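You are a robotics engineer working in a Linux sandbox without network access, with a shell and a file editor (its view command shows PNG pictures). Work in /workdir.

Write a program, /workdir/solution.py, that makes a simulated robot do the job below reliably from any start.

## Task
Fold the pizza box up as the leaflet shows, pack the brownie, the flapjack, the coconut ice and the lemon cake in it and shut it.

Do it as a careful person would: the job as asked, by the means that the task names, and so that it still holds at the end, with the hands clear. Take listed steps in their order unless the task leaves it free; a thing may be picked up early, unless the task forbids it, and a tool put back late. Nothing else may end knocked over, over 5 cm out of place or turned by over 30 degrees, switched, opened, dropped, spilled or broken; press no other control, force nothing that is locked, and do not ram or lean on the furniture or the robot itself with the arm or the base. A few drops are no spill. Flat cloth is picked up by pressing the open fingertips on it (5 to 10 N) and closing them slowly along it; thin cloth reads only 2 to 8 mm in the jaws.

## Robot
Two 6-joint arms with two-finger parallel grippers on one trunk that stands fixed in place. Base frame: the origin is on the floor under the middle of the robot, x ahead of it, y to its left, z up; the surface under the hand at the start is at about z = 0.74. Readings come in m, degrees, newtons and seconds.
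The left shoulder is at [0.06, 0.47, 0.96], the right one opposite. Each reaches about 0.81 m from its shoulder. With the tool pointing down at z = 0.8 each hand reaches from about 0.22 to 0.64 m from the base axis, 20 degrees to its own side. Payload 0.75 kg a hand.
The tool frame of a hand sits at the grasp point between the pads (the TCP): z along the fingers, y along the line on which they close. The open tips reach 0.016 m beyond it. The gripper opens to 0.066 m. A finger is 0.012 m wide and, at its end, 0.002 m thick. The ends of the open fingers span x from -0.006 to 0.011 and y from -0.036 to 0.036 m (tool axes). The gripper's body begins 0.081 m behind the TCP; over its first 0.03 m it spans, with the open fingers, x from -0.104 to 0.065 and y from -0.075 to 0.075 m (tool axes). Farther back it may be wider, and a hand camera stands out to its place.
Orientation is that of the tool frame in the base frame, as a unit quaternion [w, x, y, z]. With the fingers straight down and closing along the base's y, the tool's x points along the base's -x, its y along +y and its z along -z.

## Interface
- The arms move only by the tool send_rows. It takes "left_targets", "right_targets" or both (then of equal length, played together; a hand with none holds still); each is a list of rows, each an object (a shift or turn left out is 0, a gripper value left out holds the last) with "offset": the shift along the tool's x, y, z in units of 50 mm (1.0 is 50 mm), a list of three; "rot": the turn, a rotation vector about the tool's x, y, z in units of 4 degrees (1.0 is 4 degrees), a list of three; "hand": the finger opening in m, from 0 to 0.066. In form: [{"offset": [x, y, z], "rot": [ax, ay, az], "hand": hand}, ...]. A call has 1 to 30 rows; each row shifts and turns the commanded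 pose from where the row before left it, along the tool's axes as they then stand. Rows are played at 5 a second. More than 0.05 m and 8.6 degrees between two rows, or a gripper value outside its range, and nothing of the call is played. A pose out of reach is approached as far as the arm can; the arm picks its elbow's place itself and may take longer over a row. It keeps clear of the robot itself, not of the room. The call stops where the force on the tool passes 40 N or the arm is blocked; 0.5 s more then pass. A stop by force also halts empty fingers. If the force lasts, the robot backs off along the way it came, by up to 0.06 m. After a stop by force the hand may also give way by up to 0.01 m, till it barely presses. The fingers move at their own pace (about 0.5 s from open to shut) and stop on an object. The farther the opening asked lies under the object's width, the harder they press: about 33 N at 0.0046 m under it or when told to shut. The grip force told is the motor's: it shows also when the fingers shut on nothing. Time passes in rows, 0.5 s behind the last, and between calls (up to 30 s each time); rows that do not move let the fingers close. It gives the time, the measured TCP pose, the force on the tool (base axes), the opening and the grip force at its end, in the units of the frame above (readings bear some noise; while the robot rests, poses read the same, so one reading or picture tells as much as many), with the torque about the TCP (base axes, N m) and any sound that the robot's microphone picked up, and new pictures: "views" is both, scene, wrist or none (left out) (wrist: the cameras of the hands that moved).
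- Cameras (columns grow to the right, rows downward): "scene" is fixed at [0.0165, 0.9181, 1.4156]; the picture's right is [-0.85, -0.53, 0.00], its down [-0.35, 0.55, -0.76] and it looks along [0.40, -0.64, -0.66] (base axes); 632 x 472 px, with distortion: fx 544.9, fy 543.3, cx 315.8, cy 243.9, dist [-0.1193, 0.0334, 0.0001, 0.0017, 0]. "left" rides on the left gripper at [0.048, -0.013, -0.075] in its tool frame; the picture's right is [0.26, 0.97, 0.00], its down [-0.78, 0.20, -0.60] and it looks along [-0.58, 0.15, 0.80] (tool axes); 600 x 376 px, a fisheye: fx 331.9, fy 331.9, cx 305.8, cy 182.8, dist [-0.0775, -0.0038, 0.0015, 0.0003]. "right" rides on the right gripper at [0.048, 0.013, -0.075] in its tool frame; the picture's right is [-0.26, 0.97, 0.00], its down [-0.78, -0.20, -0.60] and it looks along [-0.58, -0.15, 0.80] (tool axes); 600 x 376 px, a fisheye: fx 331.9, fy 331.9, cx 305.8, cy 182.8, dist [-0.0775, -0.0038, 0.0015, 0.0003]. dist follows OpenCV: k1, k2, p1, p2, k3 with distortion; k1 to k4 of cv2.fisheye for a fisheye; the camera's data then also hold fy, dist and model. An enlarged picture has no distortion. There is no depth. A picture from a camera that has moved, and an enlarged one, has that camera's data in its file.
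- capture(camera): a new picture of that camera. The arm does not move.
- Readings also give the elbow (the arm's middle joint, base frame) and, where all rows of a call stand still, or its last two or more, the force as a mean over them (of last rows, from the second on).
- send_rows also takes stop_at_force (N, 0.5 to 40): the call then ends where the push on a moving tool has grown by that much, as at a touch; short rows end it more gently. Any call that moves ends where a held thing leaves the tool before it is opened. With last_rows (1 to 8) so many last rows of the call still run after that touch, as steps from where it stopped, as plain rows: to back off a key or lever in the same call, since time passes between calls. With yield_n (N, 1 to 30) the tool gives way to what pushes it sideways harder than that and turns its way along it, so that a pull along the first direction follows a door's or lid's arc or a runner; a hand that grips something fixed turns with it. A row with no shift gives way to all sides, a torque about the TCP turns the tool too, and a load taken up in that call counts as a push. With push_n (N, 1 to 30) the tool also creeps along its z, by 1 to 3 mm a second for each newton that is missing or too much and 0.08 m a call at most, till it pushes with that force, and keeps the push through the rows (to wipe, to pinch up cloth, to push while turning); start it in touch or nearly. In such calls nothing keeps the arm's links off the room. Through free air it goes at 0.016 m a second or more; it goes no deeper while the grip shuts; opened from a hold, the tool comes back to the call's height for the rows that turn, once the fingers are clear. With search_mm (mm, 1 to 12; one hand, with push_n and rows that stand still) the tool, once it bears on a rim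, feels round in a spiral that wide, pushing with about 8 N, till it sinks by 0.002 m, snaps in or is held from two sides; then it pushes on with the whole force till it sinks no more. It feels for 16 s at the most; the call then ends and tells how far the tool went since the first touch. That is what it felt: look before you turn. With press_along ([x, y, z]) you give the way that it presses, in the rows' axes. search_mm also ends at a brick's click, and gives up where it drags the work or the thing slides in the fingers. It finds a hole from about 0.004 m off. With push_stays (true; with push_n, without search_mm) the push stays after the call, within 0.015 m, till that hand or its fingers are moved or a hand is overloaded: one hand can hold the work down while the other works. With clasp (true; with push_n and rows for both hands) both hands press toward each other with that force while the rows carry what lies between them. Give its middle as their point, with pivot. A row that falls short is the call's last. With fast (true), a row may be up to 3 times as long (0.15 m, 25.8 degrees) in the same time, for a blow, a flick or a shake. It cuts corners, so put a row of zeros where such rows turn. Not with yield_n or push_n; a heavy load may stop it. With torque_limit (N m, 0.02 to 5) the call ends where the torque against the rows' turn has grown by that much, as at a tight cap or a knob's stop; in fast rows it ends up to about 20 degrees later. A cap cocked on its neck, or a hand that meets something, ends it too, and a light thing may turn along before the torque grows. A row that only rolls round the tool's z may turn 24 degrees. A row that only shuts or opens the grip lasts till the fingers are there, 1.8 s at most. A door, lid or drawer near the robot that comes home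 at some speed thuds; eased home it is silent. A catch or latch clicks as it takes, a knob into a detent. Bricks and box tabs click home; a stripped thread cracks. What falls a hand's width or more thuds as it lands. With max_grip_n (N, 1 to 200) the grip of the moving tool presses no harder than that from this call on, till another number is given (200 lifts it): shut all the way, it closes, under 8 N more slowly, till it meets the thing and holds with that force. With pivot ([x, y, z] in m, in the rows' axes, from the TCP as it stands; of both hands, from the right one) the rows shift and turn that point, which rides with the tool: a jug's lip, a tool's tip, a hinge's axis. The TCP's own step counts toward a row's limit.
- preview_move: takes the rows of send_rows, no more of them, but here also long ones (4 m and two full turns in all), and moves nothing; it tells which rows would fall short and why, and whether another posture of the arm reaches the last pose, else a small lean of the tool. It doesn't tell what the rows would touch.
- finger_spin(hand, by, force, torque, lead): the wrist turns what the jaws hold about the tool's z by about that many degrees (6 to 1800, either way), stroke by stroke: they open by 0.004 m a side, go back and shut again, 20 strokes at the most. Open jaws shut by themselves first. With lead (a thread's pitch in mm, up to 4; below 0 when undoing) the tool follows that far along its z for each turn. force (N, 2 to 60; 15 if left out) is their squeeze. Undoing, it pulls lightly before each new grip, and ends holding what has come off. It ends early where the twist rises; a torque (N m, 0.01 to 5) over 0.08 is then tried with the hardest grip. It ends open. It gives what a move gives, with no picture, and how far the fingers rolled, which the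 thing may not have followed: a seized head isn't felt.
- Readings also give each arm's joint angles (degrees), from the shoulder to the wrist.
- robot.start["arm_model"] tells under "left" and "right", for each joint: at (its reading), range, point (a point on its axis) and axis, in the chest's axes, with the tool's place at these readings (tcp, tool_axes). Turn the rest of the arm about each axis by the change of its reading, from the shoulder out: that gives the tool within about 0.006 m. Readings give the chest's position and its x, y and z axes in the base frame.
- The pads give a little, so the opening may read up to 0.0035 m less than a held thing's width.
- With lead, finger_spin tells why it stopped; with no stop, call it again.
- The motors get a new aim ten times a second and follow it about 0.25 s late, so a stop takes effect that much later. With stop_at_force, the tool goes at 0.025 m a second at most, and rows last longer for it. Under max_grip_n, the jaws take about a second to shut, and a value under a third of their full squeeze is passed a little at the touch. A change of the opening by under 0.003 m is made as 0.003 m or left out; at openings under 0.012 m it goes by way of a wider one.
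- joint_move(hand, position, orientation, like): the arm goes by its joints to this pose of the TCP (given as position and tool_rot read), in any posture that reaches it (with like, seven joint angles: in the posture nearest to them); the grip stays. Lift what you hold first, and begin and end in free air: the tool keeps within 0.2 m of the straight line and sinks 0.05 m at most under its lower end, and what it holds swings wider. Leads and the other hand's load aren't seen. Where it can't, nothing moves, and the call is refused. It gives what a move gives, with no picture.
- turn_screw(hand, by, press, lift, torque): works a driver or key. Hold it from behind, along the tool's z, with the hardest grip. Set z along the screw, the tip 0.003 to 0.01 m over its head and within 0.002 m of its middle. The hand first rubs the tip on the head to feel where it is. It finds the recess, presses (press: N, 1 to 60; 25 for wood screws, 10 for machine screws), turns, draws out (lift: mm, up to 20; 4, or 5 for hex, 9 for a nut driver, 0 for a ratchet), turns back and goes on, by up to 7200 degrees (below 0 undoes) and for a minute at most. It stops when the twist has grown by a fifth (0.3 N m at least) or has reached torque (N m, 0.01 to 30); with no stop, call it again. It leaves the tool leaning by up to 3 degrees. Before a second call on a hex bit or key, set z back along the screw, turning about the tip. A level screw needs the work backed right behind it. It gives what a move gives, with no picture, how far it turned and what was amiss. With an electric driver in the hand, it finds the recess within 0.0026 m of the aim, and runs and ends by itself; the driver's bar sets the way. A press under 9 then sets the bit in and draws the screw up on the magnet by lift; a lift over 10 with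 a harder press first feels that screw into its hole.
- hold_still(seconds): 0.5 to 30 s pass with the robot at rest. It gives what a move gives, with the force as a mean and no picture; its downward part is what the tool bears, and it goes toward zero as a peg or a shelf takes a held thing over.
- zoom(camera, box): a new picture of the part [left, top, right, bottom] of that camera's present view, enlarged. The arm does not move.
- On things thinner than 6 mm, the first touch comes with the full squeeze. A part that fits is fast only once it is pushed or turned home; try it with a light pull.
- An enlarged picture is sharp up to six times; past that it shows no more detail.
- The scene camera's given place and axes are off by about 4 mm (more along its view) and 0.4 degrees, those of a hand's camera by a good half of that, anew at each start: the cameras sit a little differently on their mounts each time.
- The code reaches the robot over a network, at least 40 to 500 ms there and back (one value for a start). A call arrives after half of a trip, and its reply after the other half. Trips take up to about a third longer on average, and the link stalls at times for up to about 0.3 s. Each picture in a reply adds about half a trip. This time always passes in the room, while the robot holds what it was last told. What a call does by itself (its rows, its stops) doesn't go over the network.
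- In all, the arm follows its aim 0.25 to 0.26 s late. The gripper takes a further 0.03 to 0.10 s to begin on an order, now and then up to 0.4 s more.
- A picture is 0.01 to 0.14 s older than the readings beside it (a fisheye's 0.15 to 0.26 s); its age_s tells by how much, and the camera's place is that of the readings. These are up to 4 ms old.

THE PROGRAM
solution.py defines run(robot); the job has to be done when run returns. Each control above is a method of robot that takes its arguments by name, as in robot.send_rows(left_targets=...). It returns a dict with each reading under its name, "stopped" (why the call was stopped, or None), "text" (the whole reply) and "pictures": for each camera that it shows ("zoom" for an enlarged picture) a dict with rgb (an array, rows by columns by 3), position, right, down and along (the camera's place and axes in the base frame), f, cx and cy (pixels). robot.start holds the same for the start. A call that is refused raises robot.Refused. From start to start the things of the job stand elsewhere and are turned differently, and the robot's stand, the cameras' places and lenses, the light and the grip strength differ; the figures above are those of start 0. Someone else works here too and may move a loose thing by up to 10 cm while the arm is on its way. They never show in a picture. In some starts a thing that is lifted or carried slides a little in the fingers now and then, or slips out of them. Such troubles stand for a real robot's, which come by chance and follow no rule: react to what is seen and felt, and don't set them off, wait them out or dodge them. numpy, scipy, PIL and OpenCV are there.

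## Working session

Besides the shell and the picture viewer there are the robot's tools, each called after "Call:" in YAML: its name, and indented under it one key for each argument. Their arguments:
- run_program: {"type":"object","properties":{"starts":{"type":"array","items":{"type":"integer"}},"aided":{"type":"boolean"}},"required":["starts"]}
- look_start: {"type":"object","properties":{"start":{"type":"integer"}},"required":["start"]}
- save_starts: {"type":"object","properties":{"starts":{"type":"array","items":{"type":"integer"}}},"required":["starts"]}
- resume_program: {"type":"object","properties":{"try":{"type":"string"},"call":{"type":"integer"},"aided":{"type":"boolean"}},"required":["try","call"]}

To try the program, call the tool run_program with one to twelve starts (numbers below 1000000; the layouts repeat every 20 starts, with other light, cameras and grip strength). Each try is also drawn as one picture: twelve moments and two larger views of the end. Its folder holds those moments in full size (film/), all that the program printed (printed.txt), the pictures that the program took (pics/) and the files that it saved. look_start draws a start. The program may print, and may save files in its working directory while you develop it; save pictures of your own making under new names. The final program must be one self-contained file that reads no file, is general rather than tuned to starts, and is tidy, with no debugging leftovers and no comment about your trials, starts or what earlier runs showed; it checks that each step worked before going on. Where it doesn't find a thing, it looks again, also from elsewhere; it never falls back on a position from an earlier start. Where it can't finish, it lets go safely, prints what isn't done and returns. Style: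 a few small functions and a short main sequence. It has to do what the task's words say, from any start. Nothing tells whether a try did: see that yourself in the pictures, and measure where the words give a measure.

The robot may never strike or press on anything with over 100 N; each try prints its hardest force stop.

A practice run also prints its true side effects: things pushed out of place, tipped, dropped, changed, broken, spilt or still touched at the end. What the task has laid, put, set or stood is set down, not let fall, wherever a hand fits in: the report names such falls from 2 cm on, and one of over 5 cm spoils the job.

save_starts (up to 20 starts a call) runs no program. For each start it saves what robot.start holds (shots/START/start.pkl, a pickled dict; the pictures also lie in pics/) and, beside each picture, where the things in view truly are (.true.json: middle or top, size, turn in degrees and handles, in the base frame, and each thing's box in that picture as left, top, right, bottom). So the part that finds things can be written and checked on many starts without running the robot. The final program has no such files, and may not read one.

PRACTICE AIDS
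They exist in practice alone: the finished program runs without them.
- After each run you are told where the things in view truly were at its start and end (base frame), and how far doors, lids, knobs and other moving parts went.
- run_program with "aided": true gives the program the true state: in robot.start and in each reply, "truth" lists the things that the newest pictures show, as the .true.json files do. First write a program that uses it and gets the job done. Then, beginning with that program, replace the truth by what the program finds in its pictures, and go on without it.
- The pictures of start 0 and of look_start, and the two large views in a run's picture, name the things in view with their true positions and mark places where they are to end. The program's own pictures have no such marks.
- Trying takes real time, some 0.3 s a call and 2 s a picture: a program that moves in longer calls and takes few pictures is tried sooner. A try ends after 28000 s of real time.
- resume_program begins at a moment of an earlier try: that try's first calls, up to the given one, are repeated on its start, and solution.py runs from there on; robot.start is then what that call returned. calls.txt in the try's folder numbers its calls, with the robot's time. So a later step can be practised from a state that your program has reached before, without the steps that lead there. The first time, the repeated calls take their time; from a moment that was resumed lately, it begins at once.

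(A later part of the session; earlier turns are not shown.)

```bash
cd /workdir; for s in 125; do echo "#### $s"; awk '/--- pack/{p=1} p' runs/070_start$s/log.txt | grep -v '^[lr]#' | cut -c1-100 | tail -n +14| head -60; tail -3 runs/070_start$s/printed.txt; done;  for s in 139; do echo "#### $s"; awk '/--- pack/{p=1} p' runs/070_start$s/log.txt | cut -c1-140 | tail -n +72 | grep -v '^l#' | head -130; tail -3 runs/070_start$s/printed.txt; done
```

```text
#### 125
  cake lemo UNSEEN 889 497,-34,19,14 e0,7,2
  cake lemo seen 892 502,-44,19,15 e5,-3,4
  seen 897 [316,79,16] e4,-5,0 n100,0 F=90 T=79 I=100(+6) B=38 lid=2 fl=51(+4) NS=89 nw=84 nf=90 nb=
  room 20 21 ['right',24,0]
  cake lemo seen 904 498,-36,19,12 e1,5,1
  cake lemo UNSEEN 907 498,-36,19,12 e1,5,1
  cake lemo seen 910 503,-42,19,12 e6,-1,1
  seen 914 [316,79,16] e5,-5,0 n97,0 F=90(-4) T=79 I=100(+6) B=38 lid=2 fl=51(+4) NS=89 nw=84 nf=90 
  room 20 22 ['right',24,0]
  cake lemo UNSEEN 919 503,-42,19,12 e6,-1,1
  cake lemo seen 922 502,-42,19,12 e5,-1,1
  seen 926 [316,79,16] e4,-5,0 n93,0 F=90(-4) T=79 I=100(+6) B=38 lid=2 fl=51(+4) NS=89 nw=84 nf=90 
  room 20 21 ['right',24,0]
  cake lemo UNSEEN 931 502,-42,19,12 e5,-1,1
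  cake lemo seen 934 501,-43,19,8 e4,-2,-4
  seen 938 [316,79,16] e4,-5,0 n95,0 F=90 T=79 I=100(+6) B=38 lid=2 fl=51(+4) NS=89 nw=84 nf=90 nb=9
  room 20 21 ['right',24,0]
  cake lemo UNSEEN 944 501,-43,19,8 e4,-2,-4
  cake lemo seen 947 502,-44,19,16 e5,-3,6
  seen 951 [316,79,16] e4,-4,0 n102,0 F=90 T=79 I=100(+6) B=38 lid=2 fl=51(+4) NS=89 nw=84 nf=90 nb=
TROUBLE Trouble('the lemon cake is not in the box') 
#### 139
  seen 962 [292,64,-7] e9,-1,-1 n119,0 F=90 T=77 I=102 B=38 fl=53(+6) NS=89 nw=91 nf=90 nb=97 FS=89 fw=84 ff=90(-7) fb=97
  room 20 26 ['right',24,0]
r#964 @524,-132,110 e-3,7,2 F-4,-1,0 M-8,3 a4,-2 g65.6/0
r#965 @524,-132,47 e-2,7,3 F1,-1,2 M-4,4 a3,-1 g65.6/0
r#966 @524,-132,47 e1,3,1 F0,0,1 M-1,-1 a2,0 g65.6/0
r#967 @524,-132,47 e0,0,-2 F4,2,-1 M-2,5 a4,0 g65.6/0
r#968 @524,-132,47 e0,0,-2 F3,2,0 M-4,-1 a4,0 g65.6/0
  cake coco seen 969 518,-137,19,64 e4,-8,0
r#970 @518,-137,47 e1,1,1 F4,2,-2 M-5,3 a4,-3 g65.6/0
r#971 @518,-137,47 e2,1,1 F2,2,-2 M-1,-6 a5,-4 g65.6/0
  cake coco seen 972 518,-136,19,64 e4,-7,0
r#973 @518,-136,47 e2,-1,2 F-2,-1,-1 M-1,-1 a3,-3 g65.6/0
r#974 @518,-136,19 e1,0,0 F1,1,0 M-2,6 a3,-1 g65.6/0
r#975 @518,-136,19 e0,1,-3 F0,0,4 M1,1 a3,0 g42.6/6
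r#976 @518,-136,19 e0,0,-3 F0,0,2 M3,2 a1,-1 g41.6/3
r#977 @330,30,78 e-7,4,2 F2,3,-2 M-4,3 a3,-1 g41.6/3
r#978 @330,30,78 e2,0,2 F1,0,1 M-7,5 a6,-1 g41.6/3
r#979 @330,30,78 e2,0,2 F2,1,0 M-2,8 a7,-3 g41.6/3
r#980 @330,30,78 e1,0,2 F1,1,0 M0,-4 a6,-2 g41.6/3
  MOVED coconut ice [0.323, 0.035, 0.821] [0.322, 0.034, 0.754] 83.0 0
r#981 @330,30,15 e0,-1,-2 F0,0,1 M-4,3 a-1,-1 g41.6/2
r#982 @330,30,15 e-1,0,-2 F0,-1,2 M-3,-3 a1,1 g55.5/0
r#983 @330,30,44 e1,1,-1 F0,0,-1 M2,-3 a4,-3 g55.5/0
r#984 @330,30,84 e1,2,-1 F1,-1,-2 M5,3 a4,-3 g65.6/0
r#985 @330,30,84 e1,2,-1 F1,0,-2 M1,-2 a4,-3 g65.6/0
  cake coco seen 986 331,39,14,82 e9,5,0
r#987 @280,-410,210 e4,3,1 F1,1,1 M0,-3 a3,-4 g65.6/0
  seen 990 [292,64,-7] e9,-1,0 n115,0 F=90 T=77 I=102 B=38 fl=53(+6) NS=89 nw=91 nf=90 nb=97 FS=89 fw=84 ff=90(-8) fb=97
  seen 993 [292,64,-7] e9,-1,0 n116,0 F=90 T=77 I=102 B=38 fl=53(+6) NS=89 nw=91 nf=90 nb=97 FS=89 fw=84 ff=90(-9) fb=97
  room 15 26 ['right',12,2]
r#995 @484,-208,110 e-1,5,2 F-4,-2,0 M-3,4 a2,0 g65.6/0
r#996 @484,-208,47 e0,5,3 F0,0,1 M-3,-1 a2,-1 g65.6/0
r#997 @484,-208,47 e-1,3,-2 F4,1,-2 M-2,0 a3,1 g65.6/0
r#998 @484,-208,47 e0,0,1 F2,1,-1 M1,2 a4,-1 g65.6/0
r#999 @484,-208,47 e0,0,1 F2,1,-1 M1,-5 a4,-1 g65.6/0
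  cake lemo UNSEEN 1000 484,-208,19,63 e12,-4,2
r#1001 @454,-268,170 e3,5,2 F3,2,-1 M-2,1 a3,-3 g65.6/0
r#1002 @454,-268,170 e2,4,2 F3,2,0 M1,6 a3,-3 g65.6/0
  cake lemo UNSEEN 1003 484,-208,19,63 e12,-4,2
r#1004 @271,-60,170 e-2,3,2 F-2,-4,0 M4,0 a4,-1 g65.6/0
r#1005 @271,-60,170 e-1,3,2 F-2,-4,0 M5,2 a3,-1 g65.6/0
  cake lemo UNSEEN 1006 484,-208,19,63 e12,-4,2
r#1007 @330,-170,170 e2,4,2 F2,3,1 M-5,-2 a4,-5 g65.6/0
r#1008 @330,-170,170 e2,4,2 F2,3,1 M3,-1 a4,-5 g65.6/0
  cake lemo UNSEEN 1009 484,-208,19,63 e12,-4,2
r#1010 @400,-300,170 e4,5,0 F2,2,0 M2,0 a1,-3 g65.6/0
r#1011 @400,-300,170 e3,5,0 F3,1,0 M0,-4 a1,-3 g65.6/0
  cake lemo UNSEEN 1012 484,-208,19,63 e12,-4,2
r#1013 @420,-100,170 e1,3,3 F-3,-3,0 M4,-3 a3,0 g65.6/0
r#1014 @420,-100,170 e1,3,3 F-3,-3,0 M2,0 a3,0 g65.6/0
  cake lemo seen 1015 484,-215,19,50 e12,-11,-12
r#1016 @280,-410,210 e5,3,-2 F2,1,1 M3,3 a3,-2 g65.6/0
  seen 1019 [292,64,-7] e9,-1,0 n111,0 F=90 T=77 I=102 B=38 fl=53(+6) NS=89 nw=91 nf=90 nb=97 FS=89 fw=84 ff=90(-10) fb=97
  room 15 26 ['right',12,2]
r#1021 @484,-215,110 e1,5,0 F-4,-3,-1 M-6,1 a2,1 g65.6/0
r#1022 @484,-215,47 e2,6,2 F0,0,0 M0,-1 a4,0 g65.6/0
r#1023 @484,-215,47 e0,3,-1 F4,3,-2 M-3,5 a6,0 g65.6/0
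r#1024 @484,-215,47 e0,1,0 F4,2,-2 M-3,1 a6,0 g65.6/0
r#1025 @484,-215,47 e0,0,1 F4,3,-2 M-2,0 a6,0 g65.6/0
  cake lemo UNSEEN 1026 484,-215,19,50 e12,-11,-12
r#1027 @454,-275,170 e3,7,2 F4,3,0 M1,6 a6,-1 g65.6/0
r#1028 @454,-275,170 e3,6,2 F3,1,0 M-3,3 a6,-1 g65.6/0
  cake lemo UNSEEN 1029 484,-215,19,50 e12,-11,-12
r#1030 @271,-60,170 e-1,3,3 F-1,-3,-1 M1,-1 a3,-1 g65.6/0
r#1031 @271,-60,170 e-1,3,4 F-1,-3,0 M0,-4 a3,-1 g65.6/0
  cake lemo UNSEEN 1032 484,-215,19,50 e12,-11,-12
r#1033 @330,-170,170 e3,4,2 F2,2,-1 M-4,3 a5,-4 g65.6/0
r#1034 @330,-170,170 e3,4,2 F1,2,0 M-4,-2 a7,-2 g65.6/0
  cake lemo UNSEEN 1035 484,-215,19,50 e12,-11,-12
r#1036 @400,-300,170 e4,4,0 F2,2,1 M-4,3 a3,-2 g65.6/0
r#1037 @400,-300,170 e3,5,-1 F3,2,0 M-1,4 a5,-3 g65.6/0
  cake lemo UNSEEN 1038 484,-215,19,50 e12,-11,-12
r#1039 @420,-100,170 e1,5,2 F-3,-3,-1 M2,-4 a2,1 g65.6/0
r#1040 @420,-100,170 e1,6,2 F-4,-3,0 M1,1 a2,1 g65.6/0
  cake lemo UNSEEN 1041 484,-215,19,50 e12,-11,-12
r#1042 @260,-260,170 e5,3,1 F2,2,-1 M2,3 a6,-3 g65.6/0
r#1043 @260,-260,170 e3,2,0 F1,2,0 M-6,0 a7,-3 g65.6/0
  cake lemo seen 1044 489,-201,19,30 e17,3,-31
r#1045 @280,-410,210 e4,2,0 F1,1,1 M-1,-1 a2,-2 g65.6/0
  seen 1048 [292,64,-7] e9,-1,-1 n113,0 F=90 T=77 I=102 B=38 fl=53(+6) NS=89 nw=91 nf=90 nb=97 FS=89 fw=84 ff=90(-10) fb=97
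  room 15 26 ['right',12,2]
r#1050 @489,-201,110 e1,7,1 F-4,-1,-1 M-3,2 a3,-1 g65.6/0
r#1051 @489,-201,47 e0,7,0 F0,0,2 M-4,0 a6,0 g65.6/0
r#1052 @489,-201,47 e1,1,0 F4,3,-1 M-2,2 a6,2 g65.6/0
r#1053 @489,-201,47 e1,1,0 F4,2,-2 M-1,-1 a6,2 g65.6/0
  cake lemo UNSEEN 1054 489,-201,19,30 e17,3,-31
r#1055 @459,-261,170 e2,5,0 F4,2,-1 M4,-2 a6,2 g65.6/0
r#1056 @459,-261,170 e1,5,0 F3,2,0 M1,0 a3,-1 g65.6/0
  cake lemo UNSEEN 1057 489,-201,19,30 e17,3,-31
r#1058 @271,-60,170 e-2,2,4 F-1,-3,0 M2,4 a4,1 g65.6/0
r#1059 @271,-60,170 e-2,2,4 F-1,-2,0 M-4,1 a4,-1 g65.6/0
  cake lemo UNSEEN 1060 489,-201,19,30 e17,3,-31
r#1061 @330,-170,170 e2,4,2 F2,3,0 M-4,-1 a5,-5 g65.6/0
r#1062 @330,-170,170 e2,4,2 F3,3,0 M-2,-1 a5,-5 g65.6/0
  cake lemo UNSEEN 1063 489,-201,19,30 e17,3,-31
r#1064 @400,-300,170 e3,4,0 F2,2,-1 M-3,-5 a2,-2 g65.6/0
r#1065 @400,-300,170 e3,4,0 F2,2,0 M-2,-3 a2,-2 g65.6/0
  cake lemo UNSEEN 1066 489,-201,19,30 e17,3,-31
r#1067 @420,-100,170 e0,5,2 F-4,-4,0 M8,-1 a4,1 g65.6/0
r#1068 @420,-100,170 e0,5,2 F-3,-3,-1 M2,0 a4,1 g65.6/0
  cake lemo UNSEEN 1069 489,-201,19,30 e17,3,-31
r#1070 @260,-260,170 e4,2,3 F2,2,0 M-2,7 a5,-4 g65.6/0
r#1071 @260,-260,170 e2,1,3 F2,2,0 M-5,-3 a7,-3 g65.6/0
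  cake lemo seen 1072 498,-202,19,62 e26,2,0
r#1073 @280,-410,210 e4,1,0 F2,0,0 M2,-8 a2,-2 g65.6/0
  seen 1077 [292,64,-7] e9,-2,0 n121,0 F=90 T=77 I=102 B=38 fl=53(+6) NS=89 nw=91 nf=90 nb=97 FS=89 fw=84 ff=90(-10) fb=97
  carry 340,132,0
  MOVED brownie [0.329, 0.092, 0.754] [0.363, 0.165, 0.755] 1.0 0
  MOVED flapjack [0.263, 0.101, 0.754] [0.296, 0.165, 0.754] -2.0 0
  MOVED coconut ice [0.322, 0.034, 0.754] [0.364, 0.107, 0.755] 91.0 0
  seen 1087 [331,133,1] e9,-3,0 n117,0 F=90 T=77 I=102 B=37 fl=53(+6) NS=89 nw=91 nf=90 nb=97 FS=89 fw=84 ff=90(-10) fb=97
  room 20 68 ['right',24,0]
r#1089 @498,-202,110 e2,5,0 F-6,-2,0 M-6,-3 a3,2 g65.6/0
r#1090 @498,-202,47 e1,6,1 F1,0,0 M0,4 a3,1 g65.6/0
r#1091 @498,-202,47 e0,3,-1 F4,1,0 M9,-4 a5,1 g65.6/0
r#1092 @498,-202,47 e1,2,0 F6,2,-1 M1,5 a5,1 g65.6/0
r#1093 @498,-202,47 e1,1,0 F5,2,-2 M0,-1 a5,1 g65.6/0
  cake lemo UNSEEN 1094 498,-202,19,62 e26,2,0
r#1095 @468,-262,170 e3,5,-1 F4,1,0 M1,1 a5,-2 g65.6/0
r#1096 @468,-262,170 e2,4,0 F3,2,0 M2,3 a5,-2 g65.6/0
  cake lemo UNSEEN 1097 498,-202,19,62 e26,2,0
r#1098 @310,-60,170 e-3,4,2 F-3,-3,-1 M6,2 a4,2 g65.6/0
r#1099 @310,-60,170 e-3,4,2 F-1,-3,0 M7,3 a3,1 g65.6/0
  cake lemo UNSEEN 1100 498,-202,19,62 e26,2,0
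r#1101 @330,-170,170 e2,4,1 F2,2,0 M-3,3 a6,-3 g65.6/0
r#1102 @330,-170,170 e2,4,1 F3,2,1 M0,0 a6,-3 g65.6/0
  cake lemo UNSEEN 1103 498,-202,19,62 e26,2,0
r#1104 @400,-300,170 e3,3,1 F3,1,0 M1,1 a3,-1 g65.6/0
r#1105 @400,-300,170 e3,3,1 F2,2,-1 M3,1 a2,0 g65.6/0
  cake lemo UNSEEN 1106 498,-202,19,62 e26,2,0
```

```bash
cd /workdir; cat tmp/c4.py; cat tmp/k2.py; cat tmp/lib.py; cat dev/dbg.py
```

```text
exec(open('/workdir/tmp/lib.py').read())
ims=[]
for a in sys.argv[2:]:
    n,name=a.split(':'); L=[l.split() for l in open(f'/workdir/runs/{sys.argv[1]}_start{n}/log.txt') if l.startswith('  cake '+name)]
    for l in (L[0],L[-1]):
        v,t,d=loadview(f'/workdir/runs/{sys.argv[1]}_start{n}/view{int(l[3]):04d}.pkl')
        im=v.picture['rgb'][...,::-1].astype('u1').copy(); cv2.putText(im,f'{a} {d["name"]}',(5,370),0,.7,(0,255,0),2); ims.append(im)
sheet(ims,4,size=(480,300))
exec(open('/workdir/tmp/lib.py').read())
ims=[]
for a in sys.argv[2:]:
    n,name,i=a.split(':'); L=[l.split() for l in open(f'/workdir/runs/{sys.argv[1]}_start{n}/log.txt') if l.startswith('  cake '+name)]
    v,t,d=loadview(f'/workdir/runs/{sys.argv[1]}_start{n}/view{int(L[int(i)][3]):04d}.pkl')
    N=[k for k in COLOURS if k[:4]==name][0]; e=cake_evidence(v,N)
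    im=np.clip(v.rgb,0,255)[...,::-1].astype('u1').copy(); cv2.putText(im,f'{a} {d["name"]}',(5,370),0,.7,(0,255,0),2); ims+=[im,np.dstack([(e*127+127).astype('u1')]*3)]
    px=v.project(np.array([[*(1000*np.array(d['truth'][N]['centre'][:2])+o),30] for o in ((15,15),(-15,15),(15,-15),(-15,-15))]))
    for p in px:
        r,g,b=np.log(v.rgb[int(p[1]),int(p[0])]+8); print(a,v.rgb[int(p[1]),int(p[0])].round(),round(atan(g-b,r-g)),np.hypot(g-b,r-g).round(2),end=' ')
    print()
sheet(ims,4,size=(480,300))
import sys,glob,pickle,os,json
for f in ('arm','see','cake','cal','room','ops','lid','pack','main'): exec(open(f'/workdir/dev/{f}.py').read())
sys.path.insert(0,'/workdir/tmp'); from viz import sheet
np.set_printoptions(suppress=True, linewidth=200, precision=1)
def made(cls, d):
    o = cls.__new__(cls); vars(o).update(d); return o
def loadview(f,hands=None):
    d=pickle.load(open(f,'rb')); h=made(Hand,{'gains':np.ones(3),**d,'side':1 if d['name']=='left' else -1})
    if hands: h=hands[h.side<0]; h.q=d['q']
    v=View(d['picture'],h); b=d['truth'].get('pizza box')
    t=Box([b['centre'][0]*1000,b['centre'][1]*1000,b['yaw']],{**dict.fromkeys(NAMES,0.0),**d['known']}) if b else None
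    return v,t,d
def loadbench(f):
    s=pickle.load(open(f,'rb')); L,R=(made(Hand,{'gains':np.ones(3),**d}) for d in s['hands'])
    L.other,R.other=R,L
    return made(Bench,dict(left=L,right=R,box=made(Box,{'outcomes':[],**s['box']}),table=made(Table,s['table']),cakes=s['cakes']))
def ints(v): return ','.join(f'{round(x)}' for x in v)
SH={'near side': 'NS', 'far side': 'FS', 'near front ear': 'nf', 'far front ear': 'ff', 'near back ear': 'nb', 'far back ear': 'fb', 'front': 'F', 'top': 'T', 'inner': 'I','back': 'B', 'lid': 'lid', 'near wing': 'nw', 'far wing': 'fw', 'flap': 'fl', 'floor': ''}

def survey_of(run,n):
    d=f'/workdir/runs/{run}_start{n}'; b=loadbench(d+'/ck_survey.pkl'); calls=pickle.load(open(d+'/ck_survey.pkl','rb'))['calls']
    V=[loadview(f,(b.left,b.right))[0] for f in sorted(glob.glob(d+'/view*')) if int(f[-8:-4])<=calls]
    if run=='059':
        for v in V[:16]: v.develop(); v.balance()
        for v in V: v.develop()
    return b,V
def cloud(gap):
    B=lambda x0,x1,y0,y1,z0,z1: np.stack(np.meshgrid(*[np.linspace(a,b,int(abs(b-a)/8)+2) for a,b in ((x0,x1),(y0,y1),(z0,z1))]),-1).reshape(-1,3)
    P=[B(-22,18,-75,75,-114,-88),B(40,64,-28,28,-110,-86),B(-115,-30,-24,24,-154,-105),B(-35,35,-35,35,-260,-114)]
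    for z in np.arange(0,88,8): 
        w=min(28,6+.344*z); P+=[B(-w,w,s*gap/2,s*(gap/2+2+min(26,.445*z)),-z,-z) for s in (1,-1)]
    return np.concatenate(P)
def apart(a,b):
    from scipy.spatial import cKDTree
    return cKDTree(a[0]+cloud(a[2] or 0)@a[1].T).query(b[0]+cloud(b[2] or 0)@b[1].T)[0].min()

import pickle, time, os, glob, traceback
np.set_printoptions(suppress=True, linewidth=200, precision=1)
LOG = open('log.txt', 'w')
START = int(re.findall(r'start(\d+)', os.getcwd())[0])
TRUE = {'left side': 'near side', 'right side': 'far side', 'left front ear': 'near front ear', 'right front ear': 'far front ear', 'left back ear': 'near back ear',
        'right back ear': 'far back ear', 'front wall': 'front', 'wall top': 'top', 'inner wall': 'inner', 'back wall': 'back', 'lid': 'lid', 'left lid wing': 'near wing',
        'right lid wing': 'far wing', 'lid flap': 'flap'}
SHORT = {'near side': 'NS', 'far side': 'FS', 'near front ear': 'nf', 'far front ear': 'ff', 'near back ear': 'nb', 'far back ear': 'fb', 'front': 'F', 'top': 'T', 'inner': 'I',
         'back': 'B', 'lid': 'lid', 'near wing': 'nw', 'far wing': 'fw', 'flap': 'fl', 'floor': ''}
KNOWN, SHOWN, LAST, CALLS, VERBOSE, CLOCK = {}, {}, {}, [0], [True], [0]
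def log(*a): print(*a, file=LOG, flush=True)
def truth(reply):
    T = {t['name'].replace('pizza box ', ''): t for t in reply.get('truth', [])}
    for k in ('brownie', 'flapjack', 'coconut ice', 'lemon cake', 'square cake slab'):
        if k in T and k in LAST and norm(np.subtract(T[k]['centre'], LAST[k]['centre'])) > 0.012 and T[k]['centre'][2] < 0.765: log('  MOVED', k, LAST[k]['centre'], T[k]['centre'], T[k]['yaw'], T[k]['tilt'])
    LAST.update(T)
    KNOWN.update({TRUE[k]: t['now'] for k, t in T.items() if k in TRUE and 'now' in t})
    return T
def true_box():
    b = LAST.get('pizza box')
    return b and Box([b['centre'][0] * 1000, b['centre'][1] * 1000, b['yaw']], {**dict.fromkeys(NAMES, 0.0), **KNOWN})
def angles(reply):
    T = truth(reply); s = ''
    for k, v in KNOWN.items():
        if abs(v - SHOWN.get(k, 0)) > 1.5: s += f' {SHORT[k]}={v:.0f}'; SHOWN[k] = v
    if 'pizza box' in T:
        b = T['pizza box']; t = f' [{b["centre"][0]*1000:.0f},{b["centre"][1]*1000:.0f},{b["yaw"]:.0f}' + (f' tilt{b["tilt"]}]' if b['tilt'] else ']')
        if t != SHOWN.get('box'): s += t; SHOWN['box'] = t
    return s
def ints(v): return ','.join(f'{round(x)}' for x in v)
def trace(h):
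    (p, R), (g, G) = h.pose(), h.goal(); r = h.reply
    words = [l[:100] for l in r['text'].split('\n') if any(w in l for w in ('sound', 'heard', 'click', 'thud', 'clear of'))]
    log(f'{h.name[0]}#{CALLS[0]} @{ints(g)} e{ints(p - g)} F{ints(h.force)} M{ints(100 * np.array(r[h.name + "_moment"])[:2])} a{ints(10 * rotvec(R @ G.T)[:2])} g{h.gap:.1f}/{h.squeeze:.0f}{angles(r)}', *words)
class Counted:
    def __init__(s, robot): s.robot, s.start, s.Refused = robot, robot.start, robot.Refused
    def __getattr__(s, k):
        f = getattr(s.robot, k)
        def call(**o):
            CALLS[0] += 1
            try: r = f(**o)
            except s.Refused as e: log('  REFUSED', k, str(e)[:200]); raise
            truth(r); CLOCK[0] = r.get('t', CLOCK[0])
            if r.get('stopped'): log('  STOP', CALLS[0], r['stopped'][:90])
            if 'out of reach' in r.get('text', ''): log('  REACH', CALLS[0], [l[60:260] for l in r['text'].split('\n') if 'reach' in l])
            if 'heard' in r.get('text', ''): log('  HEARD', CALLS[0], [l[:80] for l in r['text'].split('\n') if 'heard' in l])
            return r
        return call
def wrap(owner, name):
    """Decorator: f(original, *args) replaces owner.name."""
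    def deco(f):
        if owner is None: old = globals()[name]; globals()[name] = lambda *a, **k: f(old, *a, **k)
        else: old = getattr(owner, name); setattr(owner, name, lambda *a, **k: f(old, *a, **k))
    return deco
@wrap(Hand, 'play')
def _(old, self, steps, **o):
    try: return old(self, steps, **o)
    except Stopped as e: log('  STOPPED', e); raise
    finally:
        trace(self); DATA.append((self.name, self.sent, self.q, self.force, self.moment, self.gap, self.load))
        if len(DATA) % 20 == 0: pickle.dump(DATA, open('data.pkl', 'wb'))
@wrap(Hand, 'look')
def _(old, self):
    v = old(self); v.call = CALLS[0]
    pickle.dump(dict(picture=v.picture, name=self.name, q=v.q, mount=self.mount, offsets=self.offsets, mount_error=self.mount_error, gains=self.gains, t=self.reply['t'], gap=self.gap,
                     truth=dict(LAST), known=dict(KNOWN), box=BENCH and BENCH[0].box and vars(BENCH[0].box)), open(f'view{CALLS[0]:04d}.pkl', 'wb'))
    return v
@wrap(View, 'follow')
def _(old, self, box, *a):
    ok, t = old(self, box, *a), true_box()
    folds = ' '.join(f'{SHORT[k]}={t.folds[k]:.0f}' + (f'({box.folds[k] - t.folds[k]:+.0f})' if abs(box.folds[k] - t.folds[k]) > 3.5 else '') for k in NAMES if abs(t.folds[k]) > 1 or abs(box.folds[k]) > 1) if t else \
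        ' '.join(f'{SHORT[k]}={box.folds[k]:.0f}' for k in box.doubts)
    log('  seen' if ok else '  UNSEEN', self.call, f'[{ints((t or box).place)}] e{ints(box.place - (t or box).place)}', 'n' + ints(self.agreement(box)), folds)
    return ok
@wrap(Straddle, 'leave')
def _(old, self): log('  reached', round(self.reached), 'from', round(self.rest)); old(self)
@wrap(Straddle, 'share')
def _(old, self):
    s = old(self)
    if s != SHOWN.get('share'): log('  share', round(s, 1)); SHOWN['share'] = s
    return s
@wrap(Straddle, 'pull')
def _(old, self, d): log('  carry pull'); old(self, d)
@wrap(Bench, 'carry')
def _(old, self, way, place): log('  carry', ints(place)); old(self, way, place)
@wrap(Bench, 'prepare')
def _(old, self, options, *a):
    key = old(self, options, *a); here = self.box.place[None]
    log('  room', round(self.rooms(options(), here).max()), round(self.box_room(here)[0]), str([getattr(k, 'name', k) for k in key]).replace(' ', '') if key else ''); return key
@wrap(None, 'crease')
def _(old, bench, name, *a): log('--', name); old(bench, name, *a)
@wrap(None, 'adjust')
def _(old, hands, box, sightings):
    m = old(hands, box, sightings); ADJ[:] = [s[-1] for s in sightings], m; return m
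@wrap(None, 'calibrate')
def _(old, hands):
    try: box, views = old(hands)
    finally: log('  cal', ints(ADJ[0]), ints(ADJ[1]), hands[0].offsets, hands[1].offsets)
    if true_box(): log('  cal place', box.place - true_box().place)
    return box, views
@wrap(None, 'spot')
def _(old, bench, hand, name):
    ok, t, c = old(bench, hand, name), LAST.get(name), bench.cakes[name]
    log('  cake', name[:4], 'seen' if ok else 'UNSEEN', CALLS[0], ints(c), 'e' + ints([*(c[:2] - 1000 * np.array(t['centre'][:2])), (c[3] - t['yaw'] + 45) % 90 - 45]) if t else ''); return ok
@wrap(None, 'find_cakes')
def _(old, views):
    cakes, m = old(views); log('  cakes', round(m, 2), *[ints(c[:2] - 1000 * np.array(LAST[n]['centre'][:2])) for n, c in cakes.items() if n in LAST]); return cakes, m
@wrap(None, 'fold_ear')
def _(old, bench, name, *a): log('--', name); old(bench, name, *a)
@wrap(None, 'tuck')
def _(old, *a):
    if START in FAIL_TUCK and not SHOWN.get('failed'): SHOWN['failed'] = 1; log('  STOP injected at 0 N'); raise Stopped('injected')
    old(*a)
ADJ, BENCH, DATA = [], [], []
def snap(robot, cam='scene'): robot.capture(camera=cam)
def save(name, bench):
    """Checkpoint for resume_program."""
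    state = dict(hands=[{k: v for k, v in vars(h).items() if k not in ('robot', 'reply', 'other')} for h in (bench.left, bench.right)], known=KNOWN, last=LAST, calls=CALLS[0],
                 box=vars(bench.box), table=vars(bench.table), cakes=bench.cakes)
    pickle.dump(state, open(f'ck_{name}.pkl', 'wb')); log('CKPT', name, CALLS[0], f't{CLOCK[0]:.0f}')
def made(cls, d):
    o = cls.__new__(cls); vars(o).update(d); return o
def load(robot, file):
    s = pickle.load(open(file, 'rb'))
    left, right = (made(Hand, {**d, 'robot': robot, 'reply': robot.start}) for d in s['hands'])
    left.other, right.other = right, left
    KNOWN.update(s['known']); LAST.update(s['last']); CALLS[0] = s['calls']
    return made(Bench, dict(robot=robot, left=left, right=right, box=made(Box, s['box']), table=made(Table, s['table']), cakes=s['cakes']))
def run(robot):
    robot, names = Counted(robot), [f.__name__ for f in STEPS]
    truth(robot.start)
    if robot.start['t'] > 0:
        tag = open('/workdir/dev/resume.txt').read().split()
        bench, names = load(robot, glob.glob(f'/workdir/runs/{tag[0]}_start{START}/ck_{tag[1]}.pkl')[0]), tag[2:] or names[names.index(tag[1]) + 1:]
    else:
        bench, names = Bench(robot), names[:names.index(UPTO) + 1]
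    BENCH.append(bench)
    while names:
        name = names.pop(0)
        try:
            log('---', name)
            globals()[name](bench)
            save(name, bench)
        except Exception as e:
            log('TROUBLE', repr(e), '' if isinstance(e, Trouble) else traceback.format_exc())
            bench.withdraw()
            names = ['fold_lid'] * ('fold_lid' in names and name != 'survey')
    bench.withdraw()
```

```bash
cd /workdir/tmp; python3 k2.py 070 125:lemo:0 125:lemo:1 125:lemo:2 139:lemo:0 139:lemo:1 139:lemo:5 139:lemo:3 139:lemo:4; sed -n 1,125p ../dev/see.py
```

```text
125:lemo:0 [243. 227. 162.] 78 0.33 125:lemo:0 [149. 163. 171.] -152 0.1 125:lemo:0 [193. 167.  86.] 77 0.63 125:lemo:0 [220. 202. 141.] 77 0.35 
125:lemo:1 [215. 199. 140.] 78 0.34 125:lemo:1 [126. 140. 150.] -148 0.12 125:lemo:1 [180. 152.  68.] 78 0.76 125:lemo:1 [189. 173. 121.] 76 0.35 
125:lemo:2 [245. 233. 173.] 81 0.29 125:lemo:2 [232. 222. 180.] 78 0.21 125:lemo:2 [239. 222. 154.] 79 0.36 125:lemo:2 [247. 234. 172.] 80 0.3 
139:lemo:0 [199. 179. 123.] 75 0.37 139:lemo:0 [226. 215. 201.] 54 0.08 139:lemo:0 [201. 186. 135.] 75 0.31 139:lemo:0 [212. 193. 138.] 74 0.33 
139:lemo:1 [219. 206. 172.] 72 0.19 139:lemo:1 [203. 193. 178.] 57 0.09 139:lemo:1 [247. 230. 174.] 75 0.28 139:lemo:1 [244. 228. 173.] 76 0.27 
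139:lemo:5 [263. 249. 179.] 80 0.32 139:lemo:5 [170. 134.  64.] 72 0.72 139:lemo:5 [261. 251. 189.] 82 0.27 139:lemo:5 [255. 253. 210.] 88 0.18 
139:lemo:3 [236. 217. 153.] 77 0.35 139:lemo:3 [154. 121.  55.] 73 0.75 139:lemo:3 [236. 218. 161.] 75 0.3 139:lemo:3 [246. 228. 169.] 76 0.3 
139:lemo:4 [226. 215. 181.] 74 0.18 139:lemo:4 [199. 191. 177.] 59 0.08 139:lemo:4 [236. 217. 159.] 75 0.31 139:lemo:4 [245. 228. 174.] 75 0.27 
# ------------------------------------------------------------------ the box as hinged panels
def mirrored(half):
    return half + [(-u, v) for u, v in half[::-1]]


def make_panels():
    """name: (parent, middle of its crease, direction from the crease outward, outline), all as laid flat."""
    panels = {
        'floor': (None, (0, 0), 0, mirrored([(86.5, -91.6), (86.5, 91.6)])),
        'front': ('floor', (0, -91.6), -90, mirrored([(88.5, -142.6), (88.5, -91.6)])),
        'top': ('front', (0, -142.6), -90, mirrored([(84.5, -149.3), (84.5, -142.6)])),
        'inner': ('top', (0, -149.3), -90, mirrored([(31, -198), (32, -201), (64, -201), (65, -198), (82, -198),
                                                     (84.5, -149.3)])),
        'back': ('floor', (0, 91.6), 90, mirrored([(87, 91.6), (87, 143)])),
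        'lid': ('back', (0, 143), 90, mirrored([(81.6, 143), (81.6, 316)])),
        'flap': ('lid', (0, 316), 90, mirrored([(78, 316), (66.5, 358.5)]))}
    wing = [(81.6, 150), (91, 151.5), (99, 156), (108, 166), (117, 179), (126, 196), (126, 293), (81.6, 309.5)]
    ear = [(90, 88.3), (136.5, 88.3), (136.5, 127), (126, 147.5), (90, 147.5)]
    for name, s in (('near', -1), ('far', 1)):
        outline = [(86.5 * s, -88.3), (138 * s, -88.3), (138 * s, 88.3), (86.5 * s, 88.3)]
        panels[f'{name} side'] = ('floor', (86.5 * s, 0), 90 - 90 * s, outline)
        panels[f'{name} wing'] = ('lid', (81.6 * s, 245), 90 - 90 * s, [(u * s, v) for u, v in wing])
        for end, e in (('front', -1), ('back', 1)):
            panels[f'{name} {end} ear'] = (f'{name} side', (113 * s, 88.3 * e), 90 * e, [(u * s, v * e) for u, v in ear])
    return panels


def edge_points(outline):
    """Points along an outline in the card's middle plane, with their outward normals."""
    corners = np.c_[outline, np.full(len(outline), 1.5)]
    sense = np.sign(cv2.contourArea(np.float32(outline), True))
    found = [(a + (b - a) * s / norm(b - a), sense * np.cross(b - a, Z) / norm(b - a))
             for a, b in zip(corners, np.roll(corners, -1, 0)) for s in np.arange(3, norm(b - a) - 2, 4)]
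    return np.array(found).transpose(1, 0, 2)


PANELS = make_panels()
NAMES = list(PANELS)
EDGES = [edge_points(outline) for *_, outline in PANELS.values()]
EDGE_OWNER = np.concatenate([np.full(edge.shape[1], i) for i, edge in enumerate(EDGES)])
EDGE_POINT, EDGE_NORMAL = np.concatenate(EDGES, 1)


class Box:
    """Where the box lies (x, y, yaw) and how far each of its creases is folded.

    `doubts` tells how unsure some of the folds are, and `outcomes` what else the last step may have led to."""

    def __init__(self, place, folds=None):
        self.place, self.folds = np.array(place, float), dict(folds or dict.fromkeys(NAMES, 0.0))
        self.doubts, self.outcomes = {}, []

    def bent(self, folds):
        return Box(self.place, {**self.folds, **folds})

    def guesses(self):
        return [self.bent(folds) for folds in ({}, *self.outcomes)]

    def expect(self, name, fold, doubt):
        self.folds[name], self.doubts[name] = fold, doubt

    def axes(self):
        return rot(Z, self.place[2])

    def at(self, u, v, z=0):
        return vec(*self.place[:2], 0) + self.axes() @ vec(u, v, z)

    def frames(self):
        """For each panel, the turn and shift that take it from the flat blank into the world."""
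        frames = {None: (self.axes(), self.at(0, 0))}
        for name, (parent, crease, outward, _) in PANELS.items():
            (R, t), pivot = frames[parent], vec(*crease, 1.5)
            fold = rot(vec(sin(outward), -cos(outward), 0), self.folds[name])
            frames[name] = R @ fold, t + R @ (pivot - fold @ pivot)
        return [np.array([frames[name][k] for name in NAMES]) for k in (0, 1)]

    def point(self, name, u, v, z=1.5):
        """Where the point (u, v, z) of the flat blank now is, on the named panel."""
        R, t = (part[NAMES.index(name)] for part in self.frames())
        return R @ vec(u, v, z) + t

    def top(self):
        return max(guess.edges(Z)[0][:, 2].max() for guess in self.guesses())

    def edges(self, eye, which=slice(None)):
        """Edge points as they show from `eye`, their outward normals and the directions they run in."""
        R, t = (part[EDGE_OWNER[which]] for part in self.frames())
        p, out = np.einsum('nij,nj->ni', R, EDGE_POINT[which]) + t, np.einsum('nij,nj->ni', R, EDGE_NORMAL[which])
        face = R[:, :, 2] * np.sign(np.sum(R[:, :, 2] * (eye - p), 1))[:, None]
        return p + 1.5 * face * (np.sum(out * (eye - p), 1) < 0)[:, None], out, np.cross(face, out)

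    def covers(self, eye, points):
        """Whether the rays from `eye` through the points meet the box."""
        hit = np.zeros(len(points), bool)
        for (*_, outline), R, t in zip(PANELS.values(), *self.frames()):
            o, d = (eye - t) @ R, (points - eye) @ R
            s = (1.5 - o[2]) / (d[:, 2] + 1e-9)
            corners = cv2.convexHull(np.float32(outline))[:, 0]
            a, b = np.roll(corners, -1, 0) - corners, (o + s[:, None] * d)[:, None, :2] - corners
            hit |= (s > 0) & np.all(a[:, 0] * b[..., 1] > a[:, 1] * b[..., 0], 1)
        return hit

    def outline(self, eye):
        """The edge points on the box's silhouette from `eye`, and unit steps from them away from the box."""
        p, out, along = self.edges(eye)
        away = np.cross(along, p - eye)
        away *= (np.sign(np.sum(away * out, 1)) / norm(away))[:, None]
        inside, outside, farther = self.covers(eye, np.concatenate([p + s * away for s in (-3.5, 1.2, 7)])).reshape(3, -1)
        which = np.flatnonzero(inside & ~outside & ~farther)
        which = which[np.unique(np.round(90 * (p[which] - eye) / norm(p[which] - eye)[:, None]), True, axis=0)[1]]
        return which, p[which], away[which]


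# ------------------------------------------------------------------ seeing the box
TABLE_COLOUR = vec(122, 149, 168)


class View:
    """A hand camera's picture. `kind` is 1 on card, -1 on the table and 0 elsewhere."""

    def __init__(self, picture, hand):
        self.picture, self.hand, self.q = picture, hand, hand.q.copy()
        self.develop()

    def develop(self):
```

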